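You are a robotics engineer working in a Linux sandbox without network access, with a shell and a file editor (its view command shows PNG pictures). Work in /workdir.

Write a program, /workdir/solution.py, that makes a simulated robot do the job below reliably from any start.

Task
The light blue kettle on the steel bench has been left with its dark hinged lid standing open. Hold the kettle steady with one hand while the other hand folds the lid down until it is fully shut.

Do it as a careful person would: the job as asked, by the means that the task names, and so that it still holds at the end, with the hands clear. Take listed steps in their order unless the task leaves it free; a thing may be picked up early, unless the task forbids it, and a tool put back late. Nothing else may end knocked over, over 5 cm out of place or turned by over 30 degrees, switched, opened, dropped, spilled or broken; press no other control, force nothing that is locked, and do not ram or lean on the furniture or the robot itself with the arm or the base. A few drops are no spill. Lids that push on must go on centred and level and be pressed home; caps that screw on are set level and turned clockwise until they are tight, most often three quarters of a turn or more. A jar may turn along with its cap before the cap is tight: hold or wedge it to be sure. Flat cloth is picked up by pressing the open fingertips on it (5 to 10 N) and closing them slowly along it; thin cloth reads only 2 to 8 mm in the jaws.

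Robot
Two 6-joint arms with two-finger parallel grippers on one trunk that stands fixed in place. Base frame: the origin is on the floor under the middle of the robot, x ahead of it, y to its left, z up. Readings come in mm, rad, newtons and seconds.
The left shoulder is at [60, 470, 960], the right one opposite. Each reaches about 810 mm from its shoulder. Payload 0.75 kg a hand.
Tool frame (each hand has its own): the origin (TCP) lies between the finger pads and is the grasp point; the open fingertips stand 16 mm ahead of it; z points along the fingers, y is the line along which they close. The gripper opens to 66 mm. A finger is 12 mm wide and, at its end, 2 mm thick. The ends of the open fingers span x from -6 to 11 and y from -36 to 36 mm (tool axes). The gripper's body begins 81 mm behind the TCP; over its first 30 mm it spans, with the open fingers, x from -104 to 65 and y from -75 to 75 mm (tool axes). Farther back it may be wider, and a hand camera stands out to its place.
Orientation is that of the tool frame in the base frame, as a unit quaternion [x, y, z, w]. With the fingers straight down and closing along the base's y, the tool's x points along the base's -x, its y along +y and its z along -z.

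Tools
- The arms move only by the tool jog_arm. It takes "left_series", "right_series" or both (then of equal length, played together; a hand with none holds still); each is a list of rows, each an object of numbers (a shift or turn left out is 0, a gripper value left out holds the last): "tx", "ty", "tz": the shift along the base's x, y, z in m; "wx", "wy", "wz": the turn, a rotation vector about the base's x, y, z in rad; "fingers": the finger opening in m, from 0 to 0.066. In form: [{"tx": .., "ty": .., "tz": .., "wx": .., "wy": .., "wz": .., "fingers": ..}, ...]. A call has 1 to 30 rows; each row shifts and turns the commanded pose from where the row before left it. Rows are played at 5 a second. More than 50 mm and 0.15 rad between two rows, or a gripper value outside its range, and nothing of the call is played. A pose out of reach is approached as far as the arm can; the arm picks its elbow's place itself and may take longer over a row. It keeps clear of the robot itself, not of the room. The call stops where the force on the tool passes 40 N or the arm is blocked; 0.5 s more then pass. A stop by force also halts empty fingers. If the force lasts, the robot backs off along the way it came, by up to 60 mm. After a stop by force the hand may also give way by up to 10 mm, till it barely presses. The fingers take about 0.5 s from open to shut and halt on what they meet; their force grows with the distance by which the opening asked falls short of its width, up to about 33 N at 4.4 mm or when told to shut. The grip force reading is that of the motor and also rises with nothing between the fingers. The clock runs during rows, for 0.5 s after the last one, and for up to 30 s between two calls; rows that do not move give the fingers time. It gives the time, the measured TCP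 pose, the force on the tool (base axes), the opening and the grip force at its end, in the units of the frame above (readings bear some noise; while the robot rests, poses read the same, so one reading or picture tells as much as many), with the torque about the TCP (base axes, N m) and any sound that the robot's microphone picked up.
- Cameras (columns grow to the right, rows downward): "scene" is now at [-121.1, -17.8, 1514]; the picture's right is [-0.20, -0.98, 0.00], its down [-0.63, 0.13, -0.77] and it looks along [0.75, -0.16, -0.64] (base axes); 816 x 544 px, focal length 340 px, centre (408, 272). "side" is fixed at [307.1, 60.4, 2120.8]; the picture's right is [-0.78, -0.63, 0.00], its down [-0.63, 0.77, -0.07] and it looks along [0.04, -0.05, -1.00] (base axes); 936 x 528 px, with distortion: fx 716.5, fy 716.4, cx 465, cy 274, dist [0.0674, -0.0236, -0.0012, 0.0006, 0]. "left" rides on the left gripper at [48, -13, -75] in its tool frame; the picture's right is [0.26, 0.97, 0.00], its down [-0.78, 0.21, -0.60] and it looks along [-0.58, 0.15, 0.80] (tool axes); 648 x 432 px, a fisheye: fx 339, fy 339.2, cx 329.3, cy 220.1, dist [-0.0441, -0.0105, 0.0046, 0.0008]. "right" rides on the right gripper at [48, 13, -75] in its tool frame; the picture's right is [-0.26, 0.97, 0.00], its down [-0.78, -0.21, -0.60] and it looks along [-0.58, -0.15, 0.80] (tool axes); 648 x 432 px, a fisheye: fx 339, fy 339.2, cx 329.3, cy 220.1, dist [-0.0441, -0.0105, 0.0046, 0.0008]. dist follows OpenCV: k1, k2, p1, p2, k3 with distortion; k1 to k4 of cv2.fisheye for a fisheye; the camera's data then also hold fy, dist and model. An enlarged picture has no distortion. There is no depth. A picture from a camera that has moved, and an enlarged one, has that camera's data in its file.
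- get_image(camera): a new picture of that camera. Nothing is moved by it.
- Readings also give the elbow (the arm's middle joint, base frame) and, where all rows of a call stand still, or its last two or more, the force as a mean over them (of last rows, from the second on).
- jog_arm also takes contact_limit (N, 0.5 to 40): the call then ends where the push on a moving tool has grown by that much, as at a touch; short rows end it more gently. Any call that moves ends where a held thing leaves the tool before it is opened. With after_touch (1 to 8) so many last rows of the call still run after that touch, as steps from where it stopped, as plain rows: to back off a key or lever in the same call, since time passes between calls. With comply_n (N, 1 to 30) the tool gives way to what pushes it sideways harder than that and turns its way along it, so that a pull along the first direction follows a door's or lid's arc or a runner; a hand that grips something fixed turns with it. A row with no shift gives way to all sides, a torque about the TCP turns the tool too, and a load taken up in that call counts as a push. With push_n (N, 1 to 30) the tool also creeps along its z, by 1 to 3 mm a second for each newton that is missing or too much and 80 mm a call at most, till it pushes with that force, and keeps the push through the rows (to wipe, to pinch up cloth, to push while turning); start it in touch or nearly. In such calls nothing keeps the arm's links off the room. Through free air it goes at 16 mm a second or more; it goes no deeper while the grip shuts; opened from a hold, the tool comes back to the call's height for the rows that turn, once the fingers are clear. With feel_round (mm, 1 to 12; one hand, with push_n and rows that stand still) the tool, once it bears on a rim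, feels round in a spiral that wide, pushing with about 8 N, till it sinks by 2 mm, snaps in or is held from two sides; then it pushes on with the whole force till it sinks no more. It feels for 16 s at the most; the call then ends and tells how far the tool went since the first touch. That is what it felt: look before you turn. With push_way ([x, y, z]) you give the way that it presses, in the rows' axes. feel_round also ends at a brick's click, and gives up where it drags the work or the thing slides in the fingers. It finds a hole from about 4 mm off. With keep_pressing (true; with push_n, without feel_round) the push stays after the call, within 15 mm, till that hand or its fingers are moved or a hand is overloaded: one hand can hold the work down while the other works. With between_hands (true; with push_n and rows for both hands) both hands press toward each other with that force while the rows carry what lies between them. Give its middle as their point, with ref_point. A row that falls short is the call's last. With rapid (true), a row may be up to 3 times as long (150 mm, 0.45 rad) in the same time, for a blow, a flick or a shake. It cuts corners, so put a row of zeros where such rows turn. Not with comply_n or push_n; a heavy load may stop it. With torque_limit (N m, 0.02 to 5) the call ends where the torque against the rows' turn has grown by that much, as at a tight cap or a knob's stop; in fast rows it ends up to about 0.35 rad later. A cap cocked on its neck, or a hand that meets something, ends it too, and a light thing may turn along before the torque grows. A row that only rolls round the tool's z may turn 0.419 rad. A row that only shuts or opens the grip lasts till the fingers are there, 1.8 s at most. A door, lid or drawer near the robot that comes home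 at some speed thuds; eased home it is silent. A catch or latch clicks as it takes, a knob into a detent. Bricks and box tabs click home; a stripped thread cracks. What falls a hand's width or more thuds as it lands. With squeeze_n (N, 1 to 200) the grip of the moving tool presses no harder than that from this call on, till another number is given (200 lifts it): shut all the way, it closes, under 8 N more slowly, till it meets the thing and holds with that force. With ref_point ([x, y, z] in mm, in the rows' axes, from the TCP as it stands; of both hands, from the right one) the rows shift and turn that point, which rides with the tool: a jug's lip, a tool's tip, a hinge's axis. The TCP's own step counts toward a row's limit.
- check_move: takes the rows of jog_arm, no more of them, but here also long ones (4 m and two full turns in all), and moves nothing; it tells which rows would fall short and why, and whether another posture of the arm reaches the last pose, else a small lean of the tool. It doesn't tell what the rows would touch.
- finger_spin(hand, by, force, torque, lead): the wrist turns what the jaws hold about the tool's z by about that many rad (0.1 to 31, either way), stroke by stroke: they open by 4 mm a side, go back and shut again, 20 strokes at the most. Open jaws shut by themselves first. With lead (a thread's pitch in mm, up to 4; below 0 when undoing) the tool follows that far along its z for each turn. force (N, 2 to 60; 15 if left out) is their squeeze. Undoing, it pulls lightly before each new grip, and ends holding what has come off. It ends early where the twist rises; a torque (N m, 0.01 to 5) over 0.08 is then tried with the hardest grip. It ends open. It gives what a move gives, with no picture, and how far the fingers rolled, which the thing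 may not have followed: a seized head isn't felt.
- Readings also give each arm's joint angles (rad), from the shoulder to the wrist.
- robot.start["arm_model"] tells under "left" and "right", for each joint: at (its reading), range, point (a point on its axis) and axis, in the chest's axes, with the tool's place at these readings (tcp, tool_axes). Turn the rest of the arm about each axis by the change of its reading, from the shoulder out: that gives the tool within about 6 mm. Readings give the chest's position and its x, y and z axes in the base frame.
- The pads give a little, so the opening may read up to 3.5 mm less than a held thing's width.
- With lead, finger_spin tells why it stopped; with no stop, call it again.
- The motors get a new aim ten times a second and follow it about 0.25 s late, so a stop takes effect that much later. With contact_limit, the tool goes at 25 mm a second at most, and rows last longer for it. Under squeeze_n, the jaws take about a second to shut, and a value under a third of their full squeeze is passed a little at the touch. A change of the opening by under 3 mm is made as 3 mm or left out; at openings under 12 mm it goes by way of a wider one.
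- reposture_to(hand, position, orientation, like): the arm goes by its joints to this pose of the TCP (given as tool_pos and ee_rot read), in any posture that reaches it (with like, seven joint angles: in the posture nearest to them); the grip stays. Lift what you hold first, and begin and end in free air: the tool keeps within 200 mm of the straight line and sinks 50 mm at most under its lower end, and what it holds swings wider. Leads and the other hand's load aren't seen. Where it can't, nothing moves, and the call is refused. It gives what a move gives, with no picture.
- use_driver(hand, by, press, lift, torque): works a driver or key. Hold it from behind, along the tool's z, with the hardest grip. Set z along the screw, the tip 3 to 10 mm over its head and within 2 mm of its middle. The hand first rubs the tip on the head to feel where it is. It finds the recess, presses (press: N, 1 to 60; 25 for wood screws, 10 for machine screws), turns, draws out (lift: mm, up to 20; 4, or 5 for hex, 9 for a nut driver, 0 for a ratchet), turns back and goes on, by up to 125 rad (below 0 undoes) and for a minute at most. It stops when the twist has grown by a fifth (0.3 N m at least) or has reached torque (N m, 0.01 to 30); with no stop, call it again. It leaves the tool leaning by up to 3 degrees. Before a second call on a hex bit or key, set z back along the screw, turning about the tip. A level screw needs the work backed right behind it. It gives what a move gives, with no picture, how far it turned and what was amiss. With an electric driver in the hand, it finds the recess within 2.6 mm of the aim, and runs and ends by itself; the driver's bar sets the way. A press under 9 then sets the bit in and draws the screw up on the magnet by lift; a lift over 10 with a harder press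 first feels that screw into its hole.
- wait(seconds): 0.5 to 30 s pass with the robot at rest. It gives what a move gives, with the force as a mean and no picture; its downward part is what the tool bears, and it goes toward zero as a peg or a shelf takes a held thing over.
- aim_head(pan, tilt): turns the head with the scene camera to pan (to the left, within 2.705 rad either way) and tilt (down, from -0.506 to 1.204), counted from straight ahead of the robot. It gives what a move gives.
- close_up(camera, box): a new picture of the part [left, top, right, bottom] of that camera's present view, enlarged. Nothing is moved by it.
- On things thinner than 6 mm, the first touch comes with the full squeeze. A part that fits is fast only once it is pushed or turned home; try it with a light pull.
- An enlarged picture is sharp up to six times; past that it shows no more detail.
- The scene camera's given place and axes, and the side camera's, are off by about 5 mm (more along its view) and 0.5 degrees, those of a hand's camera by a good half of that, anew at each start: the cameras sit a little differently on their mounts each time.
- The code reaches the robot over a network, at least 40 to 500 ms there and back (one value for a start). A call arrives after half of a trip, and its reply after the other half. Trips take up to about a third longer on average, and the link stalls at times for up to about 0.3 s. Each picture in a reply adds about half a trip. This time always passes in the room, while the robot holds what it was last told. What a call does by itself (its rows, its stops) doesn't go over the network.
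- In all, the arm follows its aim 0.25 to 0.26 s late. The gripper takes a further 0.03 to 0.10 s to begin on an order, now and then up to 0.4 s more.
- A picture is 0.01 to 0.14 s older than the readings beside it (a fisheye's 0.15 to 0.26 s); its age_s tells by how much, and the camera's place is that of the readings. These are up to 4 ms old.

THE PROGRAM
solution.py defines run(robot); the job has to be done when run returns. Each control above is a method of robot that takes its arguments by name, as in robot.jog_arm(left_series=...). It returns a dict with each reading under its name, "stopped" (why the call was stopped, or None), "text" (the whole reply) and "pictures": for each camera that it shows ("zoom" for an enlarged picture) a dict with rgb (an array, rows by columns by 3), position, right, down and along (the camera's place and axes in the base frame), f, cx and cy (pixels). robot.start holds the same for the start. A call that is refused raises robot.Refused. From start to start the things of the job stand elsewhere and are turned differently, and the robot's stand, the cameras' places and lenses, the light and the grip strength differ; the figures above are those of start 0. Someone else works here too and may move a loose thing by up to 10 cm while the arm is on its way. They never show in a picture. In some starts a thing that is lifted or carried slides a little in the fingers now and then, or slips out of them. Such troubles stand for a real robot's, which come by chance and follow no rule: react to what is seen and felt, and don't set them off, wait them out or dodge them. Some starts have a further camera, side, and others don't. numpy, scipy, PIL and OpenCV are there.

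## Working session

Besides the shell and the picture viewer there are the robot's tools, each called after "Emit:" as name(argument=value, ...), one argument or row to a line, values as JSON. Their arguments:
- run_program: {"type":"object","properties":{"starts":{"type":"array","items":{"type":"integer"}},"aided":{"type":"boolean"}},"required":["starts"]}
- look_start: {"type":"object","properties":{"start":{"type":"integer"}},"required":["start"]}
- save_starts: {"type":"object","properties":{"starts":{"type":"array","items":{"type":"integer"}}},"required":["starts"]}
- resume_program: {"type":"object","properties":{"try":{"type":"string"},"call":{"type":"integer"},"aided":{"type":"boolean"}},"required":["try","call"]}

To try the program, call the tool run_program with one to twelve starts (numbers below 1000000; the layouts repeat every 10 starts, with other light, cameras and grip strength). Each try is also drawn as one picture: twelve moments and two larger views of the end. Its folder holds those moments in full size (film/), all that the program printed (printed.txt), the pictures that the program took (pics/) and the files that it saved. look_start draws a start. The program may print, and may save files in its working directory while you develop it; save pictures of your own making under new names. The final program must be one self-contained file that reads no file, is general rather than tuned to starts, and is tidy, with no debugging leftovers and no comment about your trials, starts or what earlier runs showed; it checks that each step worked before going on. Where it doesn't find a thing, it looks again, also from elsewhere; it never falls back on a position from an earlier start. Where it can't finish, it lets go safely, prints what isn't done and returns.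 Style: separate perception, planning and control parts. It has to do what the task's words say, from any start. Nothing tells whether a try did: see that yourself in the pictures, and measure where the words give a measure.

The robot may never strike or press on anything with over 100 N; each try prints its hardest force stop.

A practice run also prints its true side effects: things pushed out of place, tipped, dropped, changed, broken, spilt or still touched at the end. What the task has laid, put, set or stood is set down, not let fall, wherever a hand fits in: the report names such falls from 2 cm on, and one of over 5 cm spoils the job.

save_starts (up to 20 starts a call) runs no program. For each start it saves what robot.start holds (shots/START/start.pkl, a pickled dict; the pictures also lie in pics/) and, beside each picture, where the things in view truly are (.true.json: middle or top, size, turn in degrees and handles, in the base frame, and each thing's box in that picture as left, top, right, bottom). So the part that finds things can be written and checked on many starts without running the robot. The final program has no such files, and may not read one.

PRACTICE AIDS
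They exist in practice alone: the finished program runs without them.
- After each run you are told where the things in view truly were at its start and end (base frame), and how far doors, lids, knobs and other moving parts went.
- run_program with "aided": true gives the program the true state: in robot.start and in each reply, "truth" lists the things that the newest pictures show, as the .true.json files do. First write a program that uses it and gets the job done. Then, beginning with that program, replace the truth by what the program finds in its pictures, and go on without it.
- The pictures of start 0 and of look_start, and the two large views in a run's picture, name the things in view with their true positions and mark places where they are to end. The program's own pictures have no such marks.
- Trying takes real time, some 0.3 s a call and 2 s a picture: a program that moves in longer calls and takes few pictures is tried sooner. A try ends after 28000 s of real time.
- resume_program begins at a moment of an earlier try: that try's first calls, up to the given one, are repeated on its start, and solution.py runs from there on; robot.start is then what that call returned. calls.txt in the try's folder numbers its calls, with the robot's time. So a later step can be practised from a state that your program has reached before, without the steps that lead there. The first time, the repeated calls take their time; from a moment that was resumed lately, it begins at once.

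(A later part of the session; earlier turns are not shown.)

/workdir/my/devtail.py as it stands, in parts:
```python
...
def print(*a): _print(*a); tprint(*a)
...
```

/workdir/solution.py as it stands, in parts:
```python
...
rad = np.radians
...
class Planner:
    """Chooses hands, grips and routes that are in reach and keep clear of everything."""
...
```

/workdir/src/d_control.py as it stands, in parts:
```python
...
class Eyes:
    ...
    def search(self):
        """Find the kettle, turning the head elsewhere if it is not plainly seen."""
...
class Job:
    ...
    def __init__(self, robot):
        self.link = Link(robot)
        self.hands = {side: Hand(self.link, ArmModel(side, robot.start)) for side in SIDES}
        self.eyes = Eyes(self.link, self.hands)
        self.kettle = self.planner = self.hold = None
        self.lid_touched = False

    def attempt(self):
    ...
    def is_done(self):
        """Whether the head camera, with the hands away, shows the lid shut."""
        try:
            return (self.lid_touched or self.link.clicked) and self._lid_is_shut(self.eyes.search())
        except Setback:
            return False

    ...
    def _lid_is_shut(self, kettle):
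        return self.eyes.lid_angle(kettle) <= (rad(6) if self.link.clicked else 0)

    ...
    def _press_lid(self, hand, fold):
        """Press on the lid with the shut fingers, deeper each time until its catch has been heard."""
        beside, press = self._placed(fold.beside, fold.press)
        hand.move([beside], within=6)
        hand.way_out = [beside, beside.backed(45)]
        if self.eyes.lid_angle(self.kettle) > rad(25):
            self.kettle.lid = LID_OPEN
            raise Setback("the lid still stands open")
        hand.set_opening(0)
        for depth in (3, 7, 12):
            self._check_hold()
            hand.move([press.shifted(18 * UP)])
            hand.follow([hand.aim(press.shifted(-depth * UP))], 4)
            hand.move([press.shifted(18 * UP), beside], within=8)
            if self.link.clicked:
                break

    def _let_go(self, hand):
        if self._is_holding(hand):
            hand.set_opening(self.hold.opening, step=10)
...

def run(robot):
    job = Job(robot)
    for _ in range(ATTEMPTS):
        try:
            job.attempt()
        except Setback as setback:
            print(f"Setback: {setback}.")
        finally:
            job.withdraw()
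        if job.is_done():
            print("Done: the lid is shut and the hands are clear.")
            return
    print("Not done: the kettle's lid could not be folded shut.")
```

```bash
cd /workdir; python3 - <<'EOF'
p='src/d_control.py'; s=open(p).read()
s=s.replace("        self.lid_touched = False\n","        self.lid_touched = self.lid_pressed = False\n")
s=s.replace('''        """Whether the head camera, with the hands away, shows the lid shut."""
        try:
            return (self.lid_touched or self.link.clicked) and self._lid_is_shut(self.eyes.search())
''','''        """Whether the lid has been pressed or heard to catch and, with the hands away, is seen shut."""
        try:
            return (self.lid_pressed or self.link.clicked) and self._lid_is_shut(self.eyes.search())
''')
s=s.replace('''            if self.link.clicked:
                break

''','''            if self.link.clicked:
                break
        self.lid_pressed = True

''')
open(p,'w').write(s)
p='my/devtail.py'; s=open(p).read()
s=s.replace("def run(robot):","""if 'spout' in FORCE:
    def handle_holds(side): return []
if 'narrow' in FORCE:
    _hh=handle_holds
    def handle_holds(side): return [h for h in _hh(side) if h.opening<50]
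if 'slant' in FORCE:
    _rf=Planner._rate_fold
    Planner._rate_fold=lambda s,f,k: _rf(s,f,k) if f.steepest>rad(44) else None
def run(robot):""")
open(p,'w').write(s)
EOF
cat > my/build.sh <<'EOF'
#!/bin/bash
cd /workdir; cat src/[abcd]_*.py > solution.py
if [ -n "$1" ]; then echo "TRACE=$1; FORCE='$2'" >> solution.py; cat my/devtail.py >> solution.py; fi
python3 -m py_compile solution.py
EOF
my/build.sh 2 spout
```

```text
(no output)
```

Emit:
run_program(
  starts=[7],
  aided=true,
)

```text
start 7: the program ran to its end; ended at 99 s after 91 calls; force stops 0; side effects: none; picture: runs/009_start7/film.png
truly, at the start (base frame, mm): kettle middle [506.0, -54.0, 998.0], turned 34.0 degrees; kettle lid middle [524.0, -42.0, 1156.0], turned to 82.0 degrees (shut 0.0, open 82.0); soup jug middle [400.0, 569.0, 963.0], turned -150.0 degrees; baking potato middle [431.0, -356.0, 928.0], turned -70.0 degrees; small vegetable board middle [430.0, -350.0, 904.0], turned -90.0 degrees; microwave power dial middle [640.0, -453.0, 1094.0], turned to 180.0 degrees (shut 0.0, open 180.0); induction hob back right knob middle [355.0, 775.0, 965.0], turned to 0.0 degrees (shut 0.0, open 170.0); soup kettle heat dial middle [588.0, 340.0, 952.0], turned to 210.0 degrees (shut 210.0, open 0.0); microwave timer dial middle [640.0, -453.0, 997.0], turned to 0.0 degrees (shut 0.0, open 300.0); blue soup bowl middle [430.0, 174.0, 931.0], turned -90.0 degrees
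truly, at the end (base frame, mm): kettle middle [507.0, -54.0, 998.0], turned 34.0 degrees; kettle lid middle [483.0, -69.0, 1099.0], turned to -0.0 degrees (shut 0.0, open 82.0); soup jug middle [400.0, 569.0, 963.0], turned -150.0 degrees; baking potato middle [431.0, -356.0, 928.0], turned -70.0 degrees; small vegetable board middle [430.0, -350.0, 904.0], turned -90.0 degrees; microwave power dial middle [640.0, -453.0, 1094.0], turned to 180.0 degrees (shut 0.0, open 180.0); induction hob back right knob middle [355.0, 775.0, 965.0], turned to 0.0 degrees (shut 0.0, open 170.0); microwave timer dial middle [640.0, -453.0, 997.0], turned to 0.0 degrees (shut 0.0, open 300.0); soup kettle heat dial middle [588.0, 340.0, 952.0], turned to 210.0 degrees (shut 210.0, open 0.0); blue soup bowl middle [430.0, 174.0, 931.0], turned -90.0 degrees
truly, parts that move: kettle lid turns from 0 (shut) to 82 (open) degrees: 82 at the start, -0 to 82 on the way, -0 at the end; microwave power dial turns from 0 (shut) to 180 (open) degrees: 180 at the start, 180 to 180 on the way, 180 at the end; induction hob back right knob turns from 0 (shut) to 170 (open) degrees: 0 at the start, 0 to 0 on the way, 0 at the end; soup kettle heat dial turns from 210 (shut) to 0 (open) degrees: 210 at the start, 210 to 210 on the way, 210 at the end; microwave timer dial turns from 0 (shut) to 300 (open) degrees: 0 at the start, 0 to 0 on the way, 0 at the end; microwave door turns from 0 (shut) to 100 (open) degrees: 0 at the start, 0 to 0 on the way, 0 at the end; kettle switch turns from 0 (shut) to 14 (open) degrees: 0 at the start, 0 to 0 on the way, 0 at the end
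  #57 jog_arm ['heard: click'] None
Done: the lid is shut and the hands are clear.
```

```bash
cd /workdir; cat runs/009_start7/trace.txt | cut -c1-200
```

```text
  scene #3 a=0.78 [479. -70. 895.] 34 apart 0.0
  kettle [479. -70. 895.] 34 lid 82 | r along[ 0.82  0.   -0.57] at[-79.   0. 198.] o66.0 | fold [-106.    0.] [-106.    4.] up True w29 | mw [[632.0, -498.0, 900.0]] soup [[740.0, 338.0, 900.0]]
  #4 t9.1 r rows6 p[ 328 -432 1136] w66.0 F[11  2  9] lid 82.0 k[506.0, -54.0, 998.0],34.0
  scene #5 a=0.79 [479. -70. 895.] 34 apart 0.2
  #6 t11.0 r rows5 p[ 342 -389 1140] w66.0 F[3 0 6] lid 82.0 k[506.0, -54.0, 998.0],34.0
  scene #7 a=0.78 [479. -70. 895.] 34 apart 0.2
  #8 t12.7 r rows4 p[ 370 -308 1138] w66.0 F[-3 -2  2] lid 82.0 k[506.0, -54.0, 998.0],34.0
  scene #9 a=0.78 [479. -70. 895.] 34 apart 0.2
  #10 t14.4 r rows3 p[ 375 -238 1141] w66.0 F[-6 -8 -4] lid 82.0 k[506.0, -54.0, 998.0],34.0
  scene #11 a=0.80 [479. -70. 895.] 34 apart 0.1
  #12 t15.9 r rows3 p[ 349 -158 1146] w66.0 F[-4 -7 -3] lid 82.0 k[506.0, -54.0, 998.0],34.0
  scene #13 a=0.80 [479. -70. 895.] 34 apart 0.1
  handfit #14 [-12.2  -2.8  11.8] [2.5 0.5 0.5] a=0.92
  #15 t18.3 r rows3 p[ 366 -137 1133] w66.0 F[-8 -8 -4] lid 82.0 k[506.0, -54.0, 998.0],34.0
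  handfit #16 [-11.8  -2.5  10.7] [2.9 0.4 0.3] a=0.88
  #17 t20.7 r rows5 p[ 401 -115 1104] w66.0 F[ -9 -10  -3] lid 82.0 k[506.0, -54.0, 998.0],34.0
  handfit #18 [-12.3  -2.    9.9] [ 2.8 -0.  -0.2] a=0.89
  #20 t26.2 r rows13 p[ 403 -114 1106] w29.0 F[-4 -4  0] lid 81.9 k[506.0, -54.0, 998.0],34.0
  #22 t30.4 l rows17 p[ 389  220 1157] w66.0 F[1 1 6] lid 81.9 k[506.0, -54.0, 998.0],34.0
  scene #23 a=0.79 [479. -70. 894.] 34 apart 0.6
  #25 t32.5 l rows5 p[ 410  164 1172] w66.0 F[1 1 6] lid 81.8 k[506.0, -54.0, 998.0],34.0
  scene #26 a=0.78 [479. -70. 894.] 34 apart 0.6
  #28 t34.2 l rows4 p[ 431  128 1176] w66.0 F[0 2 5] lid 81.8 k[506.0, -54.0, 998.0],34.0
  scene #29 a=0.79 [479. -70. 894.] 34 apart 0.4
  #31 t35.9 l rows3 p[ 447  108 1178] w66.0 F[1 0 5] lid 81.8 k[506.0, -54.0, 998.0],34.0
  scene #32 a=0.80 [479. -70. 894.] 34 apart 0.5
  #34 t37.5 l rows3 p[ 466   92 1165] w66.0 F[2 0 5] lid 81.8 k[506.0, -54.0, 998.0],34.0
  scene #35 a=0.80 [479. -70. 894.] 34 apart 0.4
  handfit #36 [-1.1 -6.5  5.7] [-0.9  5.4 -0.5] a=0.76
  #38 t40.4 l rows5 p[ 476   43 1162] w66.0 F[-13  10  -4] lid 81.8 k[506.0, -54.0, 998.0],34.0
  #40 t41.4 l rows1 p[ 480   40 1169] w66.0 F[-12  10  -3] lid 81.8 k[506.0, -54.0, 998.0],34.0
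  handfit #41 [-1.6 -6.1  4.8] [-1.   5.2 -0.2] a=0.75
  #43 t44.0 l rows4 p[ 496   -5 1170] w66.0 F[-13  13  -4] lid 81.8 k[506.0, -54.0, 998.0],34.0
  handfit #44 [-1.7 -6.1  4.5] [-1.2  5.  -0.2] a=0.73
  #46 t46.0 l rows2 p[ 492  -10 1170] w66.0 F[ 2 -1  2] lid 81.8 k[506.0, -54.0, 998.0],34.0
  #48 t49.5 l rows5 p[ 492  -10 1168] w29.2 F[-1  2  0] lid 81.1 k[506.0, -54.0, 998.0],34.0
  #50 t52.8 l rows13 p[ 453  -38 1123] w28.9 F[13 -9 -2] lid 17.0 k[506.0, -54.0, 998.0],34.0
  #52 t53.9 l rows2 p[ 448  -39 1129] w29.2 F[ 16 -14  -2] lid 19.7 k[506.0, -54.0, 998.0],34.0
  #54 t54.9 l rows1 p[ 448  -37 1133] w29.2 F[ 14 -16  -1] lid 22.7 k[506.0, -54.0, 998.0],34.0
  #56 t55.8 l rows1 p[ 447  -37 1135] w29.2 F[ 12 -14  -2] lid 23.6 k[506.0, -54.0, 998.0],34.0
  #57 jog_arm ['heard: click'] None
  #58 t60.7 l rows21 p[ 425    6 1125] w29.0 F[ 13 -14   1] lid -0.0 k[506.0, -54.0, 998.0],34.0
  #60 t61.9 l rows2 p[ 427    7 1121] w29.0 F[ 14 -10  -1] lid -0.0 k[506.0, -54.0, 998.0],34.0
  #62 t63.6 l rows5 p[ 426    3 1173] w29.0 F[-14  14 -11] lid -0.0 k[506.0, -54.0, 998.0],34.0
  #64 t64.5 l rows1 p[ 428   -1 1163] w29.0 F[-14  14 -10] lid -0.0 k[506.0, -54.0, 998.0],34.0
  lid_angle #65 0
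  #67 t66.8 l rows2 p[ 429   -1 1163] w0.0 F[-2  4  0] lid -0.0 k[506.0, -54.0, 998.0],34.0
  #69 t68.6 l rows5 p[ 443  -43 1129] w0.0 F[-15  16  -8] lid -0.0 k[506.0, -54.0, 998.0],34.0
  #71 t69.5 l rows1 p[ 444  -46 1132] w0.0 F[-1  3  1] lid -0.0 k[506.0, -54.0, 998.0],34.0
  #73 t71.4 l rows6 p[ 444  -47 1112] w0.0 F[ 13 -14  12] lid -0.0 k[506.0, -54.0, 998.0],34.0
  #75 t73.5 l rows7 p[ 434   -5 1142] w0.0 F[ 17 -16   6] lid -0.0 k[506.0, -54.0, 998.0],34.0
  #77 t74.7 l rows2 p[ 430    0 1154] w0.0 F[ 17 -15   8] lid -0.0 k[506.0, -54.0, 998.0],34.0
  #79 t76.4 l rows5 p[ 418   33 1189] w0.0 F[ 15 -14   7] lid -0.0 k[506.0, -54.0, 998.0],34.0
  #81 t80.8 l rows18 p[ 298  476 1173] w0.0 F[ 2 -1 -8] lid -0.0 k[507.0, -54.0, 998.0],34.0
  #83 t82.7 r rows5 p[ 404 -113 1106] w66.0 F[ 0 -3  0] lid -0.0 k[507.0, -54.0, 998.0],34.0
  #84 t85.2 r rows9 p[ 339 -156 1148] w66.0 F[10 11  4] lid -0.0 k[507.0, -54.0, 998.0],34.0
  #85 t86.0 r rows1 p[ 337 -158 1153] w66.0 F[ 9 10  3] lid -0.0 k[507.0, -54.0, 998.0],34.0
  scene #86 a=0.90 [478. -70. 896.] 34 apart 1.6
  #87 t92.0 r rows24 p[ 295 -474 1172] w66.0 F[ -9   2 -12] lid -0.0 k[507.0, -54.0, 998.0],34.0
  scene #90 a=0.88 [478. -70. 896.] 34 apart 1.5
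  lid_angle #91 0
Done: the lid is shut and the hands are clear.
```

View /workdir/runs/009_start7/film.png

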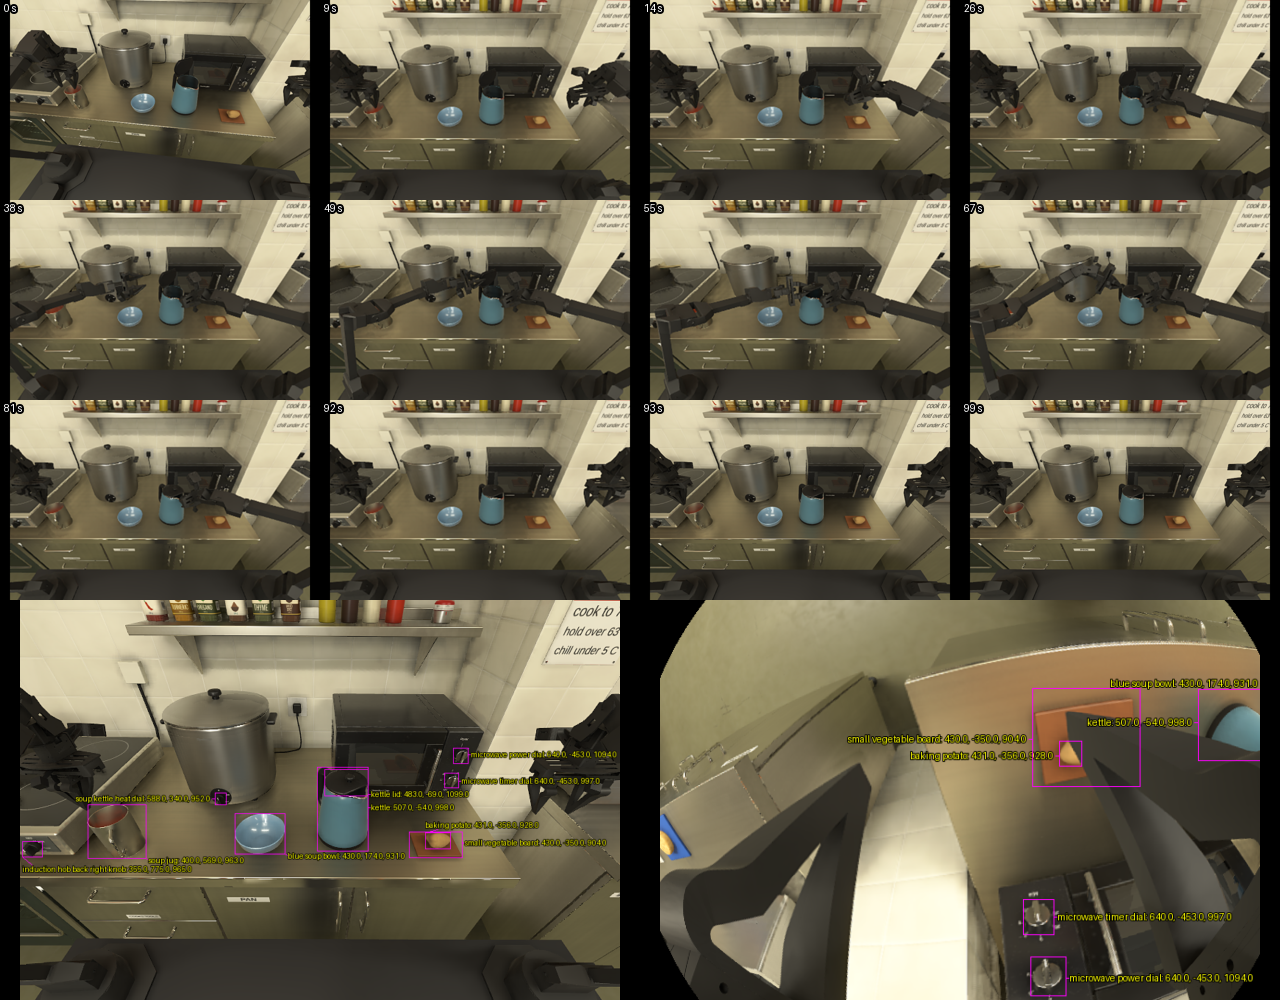

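```bash
cd /workdir; grep -l "kettle switch" shots/*/pics/*.true.json | head -3; python3 - <<'EOF'
import json,glob
for f in sorted(glob.glob('/workdir/shots/*/pics/*.true.json'))[:80]:
    th=json.load(open(f))['things']; T={x['name']:x for x in th}
    if 'kettle switch' in T: print(f,T['kettle switch'],T.get('kettle',{}).get('centre'),T.get('kettle',{}).get('yaw')); break
EOF
my/build.sh 2 slant,narrow
```

```text
shots/19/pics/000_left.true.json
shots/19/pics/000_right.true.json
shots/19/pics/000_scene.true.json
/workdir/shots/19/pics/000_left.true.json {'name': 'kettle switch', 'centre': [371.0, 102.0, 922.0], 'handles': [[369.0, 106.0, 926.0]], 'moves': 'turns', 'axis': [-0.95, -0.32, 0.0], 'pivot': [383.0, 65.0, 922.0], 'now': 0.0, 'shut_open': [0.0, 14.0], 'box': [2, 60, 35, 98]} [375.0, 2.0, 998.0] 169.0
```

Emit:
run_program(
  starts=[3,7,9],
  aided=true,
)

```text
start 3: the program ran to its end; ended at 520 s after 478 calls; force stops 0; side effects: none; picture: runs/010_start3/film.png
truly, at the start (base frame, mm): kettle middle [389.0, -25.0, 998.0], turned -130.0 degrees; kettle lid middle [375.0, -42.0, 1156.0], turned to 82.0 degrees (shut 0.0, open 82.0); soup jug middle [350.0, 569.0, 963.0], turned -150.0 degrees; baking potato middle [381.0, -356.0, 928.0], turned -70.0 degrees; small vegetable board middle [380.0, -350.0, 904.0], turned -90.0 degrees; microwave power dial middle [590.0, -453.0, 1094.0], turned to 180.0 degrees (shut 0.0, open 180.0); blue soup bowl middle [448.0, 300.0, 931.0], turned -90.0 degrees; microwave timer dial middle [590.0, -453.0, 997.0], turned to 0.0 degrees (shut 0.0, open 300.0); soup kettle heat dial middle [538.0, 340.0, 952.0], turned to 210.0 degrees (shut 210.0, open 0.0); induction hob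 back right knob middle [305.0, 775.0, 965.0], turned to 0.0 degrees (shut 0.0, open 170.0); microwave door middle [618.0, -224.0, 1041.0], turned to 0.0 degrees (shut 0.0, open 100.0); soup kettle lid middle [713.0, 340.0, 1225.0], turned -90.0 degrees
truly, at the end (base frame, mm): kettle middle [392.0, -26.0, 998.0], turned -126.0 degrees; kettle lid middle [380.0, -43.0, 1156.0], turned to 81.8 degrees (shut 0.0, open 82.0); soup jug middle [350.0, 569.0, 963.0], turned -150.0 degrees; baking potato middle [381.0, -356.0, 928.0], turned -70.0 degrees; small vegetable board middle [380.0, -350.0, 904.0], turned -90.0 degrees; microwave power dial middle [590.0, -453.0, 1094.0], turned to 180.0 degrees (shut 0.0, open 180.0); microwave timer dial middle [590.0, -453.0, 997.0], turned to 0.0 degrees (shut 0.0, open 300.0); blue soup bowl middle [448.0, 300.0, 931.0], turned -90.0 degrees; soup kettle heat dial middle [538.0, 340.0, 952.0], turned to 210.0 degrees (shut 210.0, open 0.0); induction hob back right knob middle [305.0, 775.0, 965.0], turned to 0.0 degrees (shut 0.0, open 170.0); microwave door middle [618.0, -224.0, 1041.0], turned to 0.0 degrees (shut 0.0, open 100.0); soup kettle lid middle [713.0, 340.0, 1225.0], turned -90.0 degrees
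truly, parts that move: kettle lid turns from 0 (shut) to 82 (open) degrees: 82 at the start, 81.8 to 82 on the way, 81.8 at the end; microwave power dial turns from 0 (shut) to 180 (open) degrees: 180 at the start, 180 to 180 on the way, 180 at the end; microwave timer dial turns from 0 (shut) to 300 (open) degrees: 0 at the start, 0 to 0 on the way, 0 at the end; soup kettle heat dial turns from 210 (shut) to 0 (open) degrees: 210 at the start, 210 to 210 on the way, 210 at the end; induction hob back right knob turns from 0 (shut) to 170 (open) degrees: 0 at the start, 0 to 0 on the way, 0 at the end; microwave door turns from 0 (shut) to 100 (open) degrees: 0 at the start, 0 to 0 on the way, 0 at the end; kettle switch turns from 0 (shut) to 14 (open) degrees: 0 at the start, 0 to 0 on the way, 0 at the end
Setback: the lid still stands open.
Setback: the lid still stands open.
Setback: the lid still stands open.
Setback: the lid still stands open.
Setback: the lid still stands open.
Setback: the lid still stands open.
Not done: the kettle's lid could not be folded shut.

start 7: the program ran to its end; ended at 246 s after 185 calls; force stops 0; side effects: none; picture: runs/010_start7/film.png
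truly, at the start (base frame, mm): kettle middle [506.0, -54.0, 998.0], turned 34.0 degrees; kettle lid middle [524.0, -42.0, 1156.0], turned to 82.0 degrees (shut 0.0, open 82.0); soup jug middle [400.0, 569.0, 963.0], turned -150.0 degrees; baking potato middle [431.0, -356.0, 928.0], turned -70.0 degrees; small vegetable board middle [430.0, -350.0, 904.0], turned -90.0 degrees; microwave power dial middle [640.0, -453.0, 1094.0], turned to 180.0 degrees (shut 0.0, open 180.0); induction hob back right knob middle [355.0, 775.0, 965.0], turned to 0.0 degrees (shut 0.0, open 170.0); soup kettle heat dial middle [588.0, 340.0, 952.0], turned to 210.0 degrees (shut 210.0, open 0.0); microwave timer dial middle [640.0, -453.0, 997.0], turned to 0.0 degrees (shut 0.0, open 300.0); blue soup bowl middle [430.0, 174.0, 931.0], turned -90.0 degrees
truly, at the end (base frame, mm): kettle middle [506.0, -51.0, 998.0], turned 33.0 degrees; kettle lid middle [483.0, -66.0, 1099.0], turned to -0.0 degrees (shut 0.0, open 82.0); soup jug middle [400.0, 569.0, 963.0], turned -150.0 degrees; baking potato middle [431.0, -356.0, 928.0], turned -70.0 degrees; small vegetable board middle [430.0, -350.0, 904.0], turned -90.0 degrees; microwave power dial middle [640.0, -453.0, 1094.0], turned to 180.0 degrees (shut 0.0, open 180.0); induction hob back right knob middle [355.0, 775.0, 965.0], turned to 0.0 degrees (shut 0.0, open 170.0); microwave timer dial middle [640.0, -453.0, 997.0], turned to 0.0 degrees (shut 0.0, open 300.0); soup kettle heat dial middle [588.0, 340.0, 952.0], turned to 210.0 degrees (shut 210.0, open 0.0); blue soup bowl middle [430.0, 174.0, 931.0], turned -90.0 degrees
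truly, parts that move: kettle lid turns from 0 (shut) to 82 (open) degrees: 82 at the start, -0 to 82 on the way, -0 at the end; microwave power dial turns from 0 (shut) to 180 (open) degrees: 180 at the start, 180 to 180 on the way, 180 at the end; induction hob back right knob turns from 0 (shut) to 170 (open) degrees: 0 at the start, 0 to 0 on the way, 0 at the end; soup kettle heat dial turns from 210 (shut) to 0 (open) degrees: 210 at the start, 210 to 210 on the way, 210 at the end; microwave timer dial turns from 0 (shut) to 300 (open) degrees: 0 at the start, 0 to 0 on the way, 0 at the end; kettle switch turns from 0 (shut) to 14 (open) degrees: 0 at the start, 0 to 0 on the way, 0 at the end; microwave door turns from 0 (shut) to 100 (open) degrees: 0 at the start, 0 to 0 on the way, 0 at the end; microwave turntable turns from 0 (shut) to 90 (open) degrees: 0 at the start, 0 to 0 on the way, 0 at the end
Setback: the lid still stands open.
  #152 jog_arm ['heard: click'] None
Done: the lid is shut and the hands are clear.

start 9: the program ran to its end; ended at 134 s after 106 calls; force stops 0; side effects: none; picture: runs/010_start9/film.png
truly, at the start (base frame, mm): kettle middle [375.0, 2.0, 998.0], turned 169.0 degrees; kettle lid middle [354.0, 6.0, 1156.0], turned to 82.0 degrees (shut 0.0, open 82.0); soup jug middle [350.0, 619.0, 963.0], turned -150.0 degrees; blue soup bowl middle [380.0, 317.0, 931.0], turned -90.0 degrees; baking potato middle [381.0, -306.0, 928.0], turned -70.0 degrees; microwave power dial middle [590.0, -403.0, 1094.0], turned to 180.0 degrees (shut 0.0, open 180.0); small vegetable board middle [380.0, -300.0, 904.0], turned -90.0 degrees; soup kettle heat dial middle [538.0, 390.0, 952.0], turned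 to 210.0 degrees (shut 210.0, open 0.0); microwave timer dial middle [590.0, -403.0, 997.0], turned to 0.0 degrees (shut 0.0, open 300.0); induction hob back right knob middle [305.0, 825.0, 965.0], turned to 0.0 degrees (shut 0.0, open 170.0); soup kettle lid middle [713.0, 390.0, 1225.0], turned -90.0 degrees; kettle switch middle [371.0, 102.0, 922.0], turned to 0.0 degrees (shut 0.0, open 14.0); soup kettle middle [713.0, 390.0, 1050.0], turned -90.0 degrees; microwave door middle [618.0, -174.0, 1041.0], turned to 0.0 degrees (shut 0.0, open 100.0)
truly, at the end (base frame, mm): kettle middle [375.0, 0.0, 998.0], turned 170.0 degrees; kettle lid middle [403.0, -6.0, 1099.0], turned to -0.0 degrees (shut 0.0, open 82.0); soup jug middle [350.0, 619.0, 963.0], turned -150.0 degrees; blue soup bowl middle [380.0, 317.0, 931.0], turned -90.0 degrees; microwave power dial middle [590.0, -403.0, 1094.0], turned to 180.0 degrees (shut 0.0, open 180.0); baking potato middle [381.0, -306.0, 928.0], turned -70.0 degrees; soup kettle heat dial middle [538.0, 390.0, 952.0], turned to 210.0 degrees (shut 210.0, open 0.0); small vegetable board middle [380.0, -300.0, 904.0], turned -90.0 degrees; microwave timer dial middle [590.0, -403.0, 997.0], turned to 0.0 degrees (shut 0.0, open 300.0); induction hob back right knob middle [305.0, 825.0, 965.0], turned to 0.0 degrees (shut 0.0, open 170.0); soup kettle lid middle [713.0, 390.0, 1225.0], turned -90.0 degrees; soup kettle middle [713.0, 390.0, 1050.0], turned -90.0 degrees
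truly, parts that move: kettle lid turns from 0 (shut) to 82 (open) degrees: 82 at the start, -0 to 82 on the way, -0 at the end; microwave power dial turns from 0 (shut) to 180 (open) degrees: 180 at the start, 180 to 180 on the way, 180 at the end; soup kettle heat dial turns from 210 (shut) to 0 (open) degrees: 210 at the start, 210 to 210 on the way, 210 at the end; microwave timer dial turns from 0 (shut) to 300 (open) degrees: 0 at the start, 0 to 0 on the way, 0 at the end; induction hob back right knob turns from 0 (shut) to 170 (open) degrees: 0 at the start, 0 to 0 on the way, 0 at the end; kettle switch turns from 0 (shut) to 14 (open) degrees: 0 at the start, 0 to 0 on the way, 0 at the end; microwave door turns from 0 (shut) to 100 (open) degrees: 0 at the start, 0 to 0 on the way, 0 at the end; microwave turntable turns from 0 (shut) to 90 (open) degrees: 0 at the start, 0 to 0 on the way, 0 at the end
  #73 jog_arm ['heard: click'] None
Done: the lid is shut and the hands are clear.
```

```bash
cd /workdir; for s in 3 7 9; do echo == $s; grep -E "kettle \[|Setback|click" runs/010_start$s/trace.txt | cut -c1-170; done; awk '/kettle \[/{n++} n==1' runs/010_start3/trace.txt | grep -v scene | sed -n 14,40p | cut -c1-150; echo; grep -v scene runs/010_start7/trace.txt | grep -E "handfit| l rows" | cut -c1-150 | head -70
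```

```text
== 3
  kettle [405.   8. 904.] -130 lid 82 | r along[-0.85  0.31 -0.42] at[121.   1. 129.] o42 | fold [42.  0.] [62. 12.] up False w53 | mw [[596.0, -504.0, 900.0]] soup [[708
Setback: the lid still stands open.
  kettle [404.   6. 904.] -129 lid 82 | r along[-0.85  0.31 -0.42] at[121.   1. 129.] o42 | fold [42.  0.] [62. 12.] up False w53 | mw [[596.0, -504.0, 900.0]] soup [[708
Setback: the lid still stands open.
  kettle [404.   6. 903.] -128 lid 82 | r along[-0.85  0.31 -0.42] at[121.   1. 129.] o42 | fold [26. 24.] [46. 12.] up False w55 | mw [[596.0, -504.0, 900.0]] soup [[708
Setback: the lid still stands open.
  kettle [404.   6. 904.] -128 lid 82 | r along[-0.85  0.31 -0.42] at[121.   1. 129.] o42 | fold [26. 24.] [46. 12.] up False w55 | mw [[596.0, -504.0, 900.0]] soup [[708
Setback: the lid still stands open.
  kettle [405.   7. 903.] -127 lid 82 | r along[-0.85  0.31 -0.42] at[121.   1. 129.] o42 | fold [26. 24.] [46. 12.] up False w55 | mw [[596.0, -504.0, 900.0]] soup [[712
Setback: the lid still stands open.
  kettle [406.   7. 903.] -127 lid 82 | r along[-0.78 -0.45 -0.42] at[121.  -1. 129.] o42 | fold [26. 24.] [46. 12.] up False w55 | mw [[596.0, -504.0, 900.0]] soup [[712
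Setback: the lid still stands open.
== 7
  kettle [479. -70. 895.] 34 lid 82 | l along[-0.16 -0.89 -0.42] at[123.  -3. 129.] o42 | fold [42.  0.] [42. 12.] up True w53 | mw [[632.0, -498.0, 900.0]] soup [[740.0,
Setback: the lid still stands open.
  kettle [480. -69. 894.] 34 lid 82 | l along[-0.16 -0.89 -0.42] at[123.  -3. 129.] o42 | fold [42.  0.] [42. 12.] up True w53 | mw [[632.0, -498.0, 900.0]] soup [[740.0,
  #152 jog_arm ['heard: click'] None
== 9
  kettle [415.  -0. 901.] 169 lid 82 | l along[-0.91  0.   -0.42] at[121.   0. 144.] o42 | fold [-42.   0.] [-62.   4.] up False w53 | mw [[596.0, -444.0, 900.0]] soup [[
  #73 jog_arm ['heard: click'] None
  #21 t27.4 r rows1 p[ 331  -92 1032] w42.2 F[5 5 3] lid 82.0 k[389.0, -25.0, 998.0],-130.0
  #22 t28.2 r rows1 p[ 329  -94 1030] w42.2 F[ 6 10  0] lid 82.0 k[389.0, -25.0, 998.0],-130.0
  #24 t31.0 r rows9 p[ 328  -94 1029] w22.8 F[ 4 11  0] lid 81.8 k[389.0, -26.0, 998.0],-129.0
  #26 t35.0 l rows16 p[ 326  234 1147] w66.0 F[2 2 6] lid 81.8 k[389.0, -26.0, 998.0],-129.0
  #29 t37.0 l rows5 p[ 325  170 1161] w66.0 F[2 1 6] lid 81.8 k[389.0, -26.0, 998.0],-129.0
  #32 t38.8 l rows4 p[ 324  134 1173] w66.0 F[2 1 6] lid 81.8 k[388.0, -26.0, 998.0],-129.0
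  #35 t40.3 l rows3 p[ 330  112 1177] w66.0 F[1 1 5] lid 81.8 k[388.0, -26.0, 998.0],-129.0
  #38 t41.9 l rows3 p[ 336   95 1177] w66.0 F[2 0 5] lid 81.8 k[388.0, -26.0, 998.0],-129.0
  handfit #40 [ 4.1 -7.5 -2. ] [-1.2  3.6 -2.6] a=0.81
  #42 t44.6 l rows5 p[ 341   41 1168] w66.0 F[-10  11  -4] lid 81.8 k[388.0, -26.0, 998.0],-129.0
  #44 t45.5 l rows1 p[ 342   39 1172] w66.0 F[-11   9  -3] lid 81.8 k[388.0, -26.0, 998.0],-129.0
  handfit #45 [ 2.2 -7.5 -1.3] [-1.2  3.5 -1.8] a=0.68
  #47 t47.7 l rows4 p[ 343   -7 1175] w66.0 F[-10  12  -3] lid 81.8 k[388.0, -26.0, 998.0],-129.0
  handfit #48 [ 2.5 -8.7 -2.9] [-2.2  2.1 -1.9] a=0.00
  #51 t60.1 l rows2 p[ 348   -9 1165] w66.0 F[ 12 -11   1] lid 81.8 k[388.0, -26.0, 998.0],-129.0
  #53 t61.4 l rows3 p[ 343   -5 1169] w66.0 F[ 14 -12   1] lid 81.8 k[388.0, -26.0, 998.0],-129.0
  #55 t62.5 l rows2 p[ 341   -4 1173] w66.0 F[ 11 -13   2] lid 81.8 k[388.0, -26.0, 998.0],-129.0
  #57 t64.2 l rows3 p[ 340   -3 1173] w54.1 F[ 9 -9  0] lid 81.8 k[388.0, -27.0, 998.0],-129.0
  #59 t67.5 l rows13 p[ 366   33 1152] w54.1 F[ 11 -10  -1] lid 81.8 k[388.0, -27.0, 998.0],-129.0
  #61 t68.4 l rows1 p[ 364   33 1156] w54.1 F[ 7 -8  2] lid 81.8 k[388.0, -27.0, 998.0],-129.0
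  #63 t69.3 l rows1 p[ 363   33 1155] w54.1 F[ 5 -4  1] lid 81.8 k[388.0, -27.0, 998.0],-129.0
  #65 t70.2 l rows1 p[ 364   33 1156] w54.1 F[ 2 -2  6] lid 81.8 k[388.0, -27.0, 998.0],-129.0
  #67 t75.7 l rows24 p[ 362   77 1128] w54.1 F[ 11 -12   0] lid 81.8 k[388.0, -27.0, 998.0],-129.0
  #69 t77.0 l rows3 p[ 360   80 1135] w54.1 F[ 11 -11   2] lid 81.8 k[388.0, -27.0, 998.0],-129.0
  #71 t78.5 l rows4 p[ 367   94 1170] w54.1 F[-11   8  -9] lid 81.8 k[388.0, -27.0, 998.0],-129.0
  #73 t79.5 l rows1 p[ 371   91 1164] w54.1 F[-12   8  -8] lid 81.8 k[388.0, -27.0, 998.0],-129.0
  lid_angle #74 82

  #4 t11.5 l rows13 p[ 426  276 1126] w66.0 F[-11   3  -6] lid 82.0 k[506.0, -54.0, 998.0],34.0
  #6 t13.4 l rows5 p[ 464  188 1132] w66.0 F[-13   5  -6] lid 82.0 k[506.0, -54.0, 998.0],34.0
  #8 t15.1 l rows4 p[ 489  132 1125] w66.0 F[-9  6 -1] lid 82.0 k[506.0, -54.0, 998.0],34.0
  #10 t16.6 l rows3 p[ 518   98 1100] w66.0 F[-14   8  -3] lid 82.0 k[506.0, -54.0, 998.0],34.0
  #12 t18.1 l rows3 p[ 547   76 1061] w66.0 F[-16  10  -2] lid 82.0 k[506.0, -54.0, 998.0],34.0
  #14 t19.6 l rows2 p[ 548   74 1062] w42.0 F[-9  5 -1] lid 82.0 k[506.0, -54.0, 998.0],34.0
  handfit #15 [ 3.9 -3.9  0.9] [-1.6  4.4  1.4] a=0.82
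  #16 t22.1 l rows5 p[ 568   36 1045] w42.0 F[-19  11  -4] lid 82.0 k[506.0, -54.0, 998.0],34.0
  handfit #17 [ 4.1 -3.9  0.7] [-2.2  3.2  0.3] a=0.82
  #18 t24.5 l rows5 p[ 584   -8 1020] w42.0 F[-20  14   0] lid 82.0 k[506.0, -54.0, 998.0],34.0
  #19 t25.3 l rows1 p[ 586   -9 1024] w42.0 F[-22  15  -2] lid 82.0 k[506.0, -54.0, 998.0],34.0
  handfit #20 [ 2.2 -2.8  0.9] [-2.   3.1  0.9] a=0.77
  #21 t27.0 l rows1 p[ 586   -9 1021] w42.0 F[10 -7  3] lid 82.0 k[506.0, -54.0, 998.0],34.0
  #22 t27.8 l rows1 p[ 585   -7 1012] w42.0 F[ 18 -11   0] lid 82.0 k[506.0, -54.0, 998.0],34.0
  #23 t28.5 l rows1 p[ 586   -6 1011] w42.0 F[ 8 -5 -5] lid 82.0 k[506.0, -54.0, 998.0],34.0
  #24 t29.3 l rows1 p[ 586   -7 1019] w42.0 F[ 16 -10  -3] lid 82.0 k[506.0, -54.0, 998.0],34.0
  #26 t32.7 l rows9 p[ 583   -9 1020] w19.9 F[ 0 -1 -2] lid 81.9 k[507.0, -53.0, 998.0],34.0
  handfit #42 [  4.5 -12.3   7.9] [-0.1  2.2 -2.2] a=0.64
  handfit #49 [  4.5 -12.6   8.4] [-0.   2.3 -2. ] a=0.55
  handfit #54 [  4.2 -11.8   7.5] [ 0.2  1.8 -1.9] a=0.40
  #82 t107.4 l rows4 p[ 584   -7 1024] w41.8 F[-5  2 -6] lid 81.8 k[507.0, -53.0, 998.0],34.0
  #83 t109.8 l rows8 p[ 550   69 1070] w41.8 F[ 18 -12   1] lid 81.8 k[507.0, -53.0, 998.0],34.0
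  #85 t115.8 l rows24 p[ 302  475 1181] w41.8 F[ 2  0 -9] lid 81.8 k[507.0, -53.0, 998.0],34.0
  #89 t126.9 l rows13 p[ 427  278 1145] w41.8 F[-5  2  0] lid 81.8 k[507.0, -53.0, 998.0],34.0
  #91 t128.8 l rows5 p[ 467  190 1134] w41.8 F[-3  2  2] lid 81.8 k[507.0, -53.0, 998.0],34.0
  #93 t130.5 l rows4 p[ 490  131 1127] w41.8 F[-2  2  4] lid 81.8 k[507.0, -53.0, 998.0],34.0
  #95 t132.0 l rows3 p[ 515  102 1096] w41.8 F[-14   8  -3] lid 81.8 k[507.0, -53.0, 998.0],34.0
  #97 t133.5 l rows3 p[ 548   78 1062] w41.8 F[-15   9  -2] lid 81.8 k[507.0, -53.0, 998.0],34.0
  handfit #99 [ 4.1 -4.   1.1] [-1.5  4.3  1.5] a=0.80
  #100 t136.1 l rows5 p[ 574   34 1045] w41.8 F[-19  12  -3] lid 81.8 k[507.0, -53.0, 998.0],34.0
  handfit #101 [ 3.4 -3.9  0.9] [-2.2  3.3  0.6] a=0.80
  #102 t138.3 l rows4 p[ 585   -6 1021] w41.8 F[-20  14   0] lid 81.8 k[507.0, -53.0, 998.0],34.0
  #103 t139.1 l rows1 p[ 588   -7 1024] w41.8 F[-22  14  -2] lid 81.8 k[507.0, -53.0, 998.0],34.0
  handfit #104 [ 1.7 -2.1  0.8] [-1.9  3.   1.1] a=0.75
  #105 t140.9 l rows1 p[ 587   -7 1022] w41.8 F[ 9 -5  3] lid 81.8 k[507.0, -53.0, 998.0],34.0
  #106 t141.7 l rows1 p[ 586   -6 1010] w41.8 F[ 19 -11   1] lid 81.8 k[507.0, -53.0, 998.0],34.0
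  #107 t142.5 l rows1 p[ 585   -6 1010] w41.8 F[ 26 -17  -2] lid 81.8 k[507.0, -53.0, 998.0],34.0
  #108 t143.3 l rows1 p[ 586   -5 1015] w41.8 F[ 0  0 -8] lid 81.8 k[507.0, -53.0, 998.0],34.0
  #110 t145.7 l rows8 p[ 583   -7 1018] w20.2 F[ 16 -10   0] lid 81.9 k[508.0, -52.0, 998.0],34.0
  handfit #128 [  4.3 -12.5   7.8] [-0.1  2.2 -2.1] a=0.61
  handfit #133 [  3.5 -12.9   8.4] [ 0.1  2.3 -2.1] a=0.56
  handfit #138 [  3.9 -11.6   7.6] [ 0.2  1.9 -1.6] a=0.37
  #178 t230.8 l rows4 p[ 584   -7 1021] w42.2 F[ 18 -11  -3] lid -0.0 k[506.0, -51.0, 998.0],33.0
  #179 t233.3 l rows9 p[ 554   73 1072] w42.2 F[ 18 -12   2] lid -0.0 k[506.0, -51.0, 998.0],33.0
  #181 t238.9 l rows23 p[ 300  474 1180] w42.2 F[ 1  0 -8] lid -0.0 k[506.0, -51.0, 998.0],33.0
```

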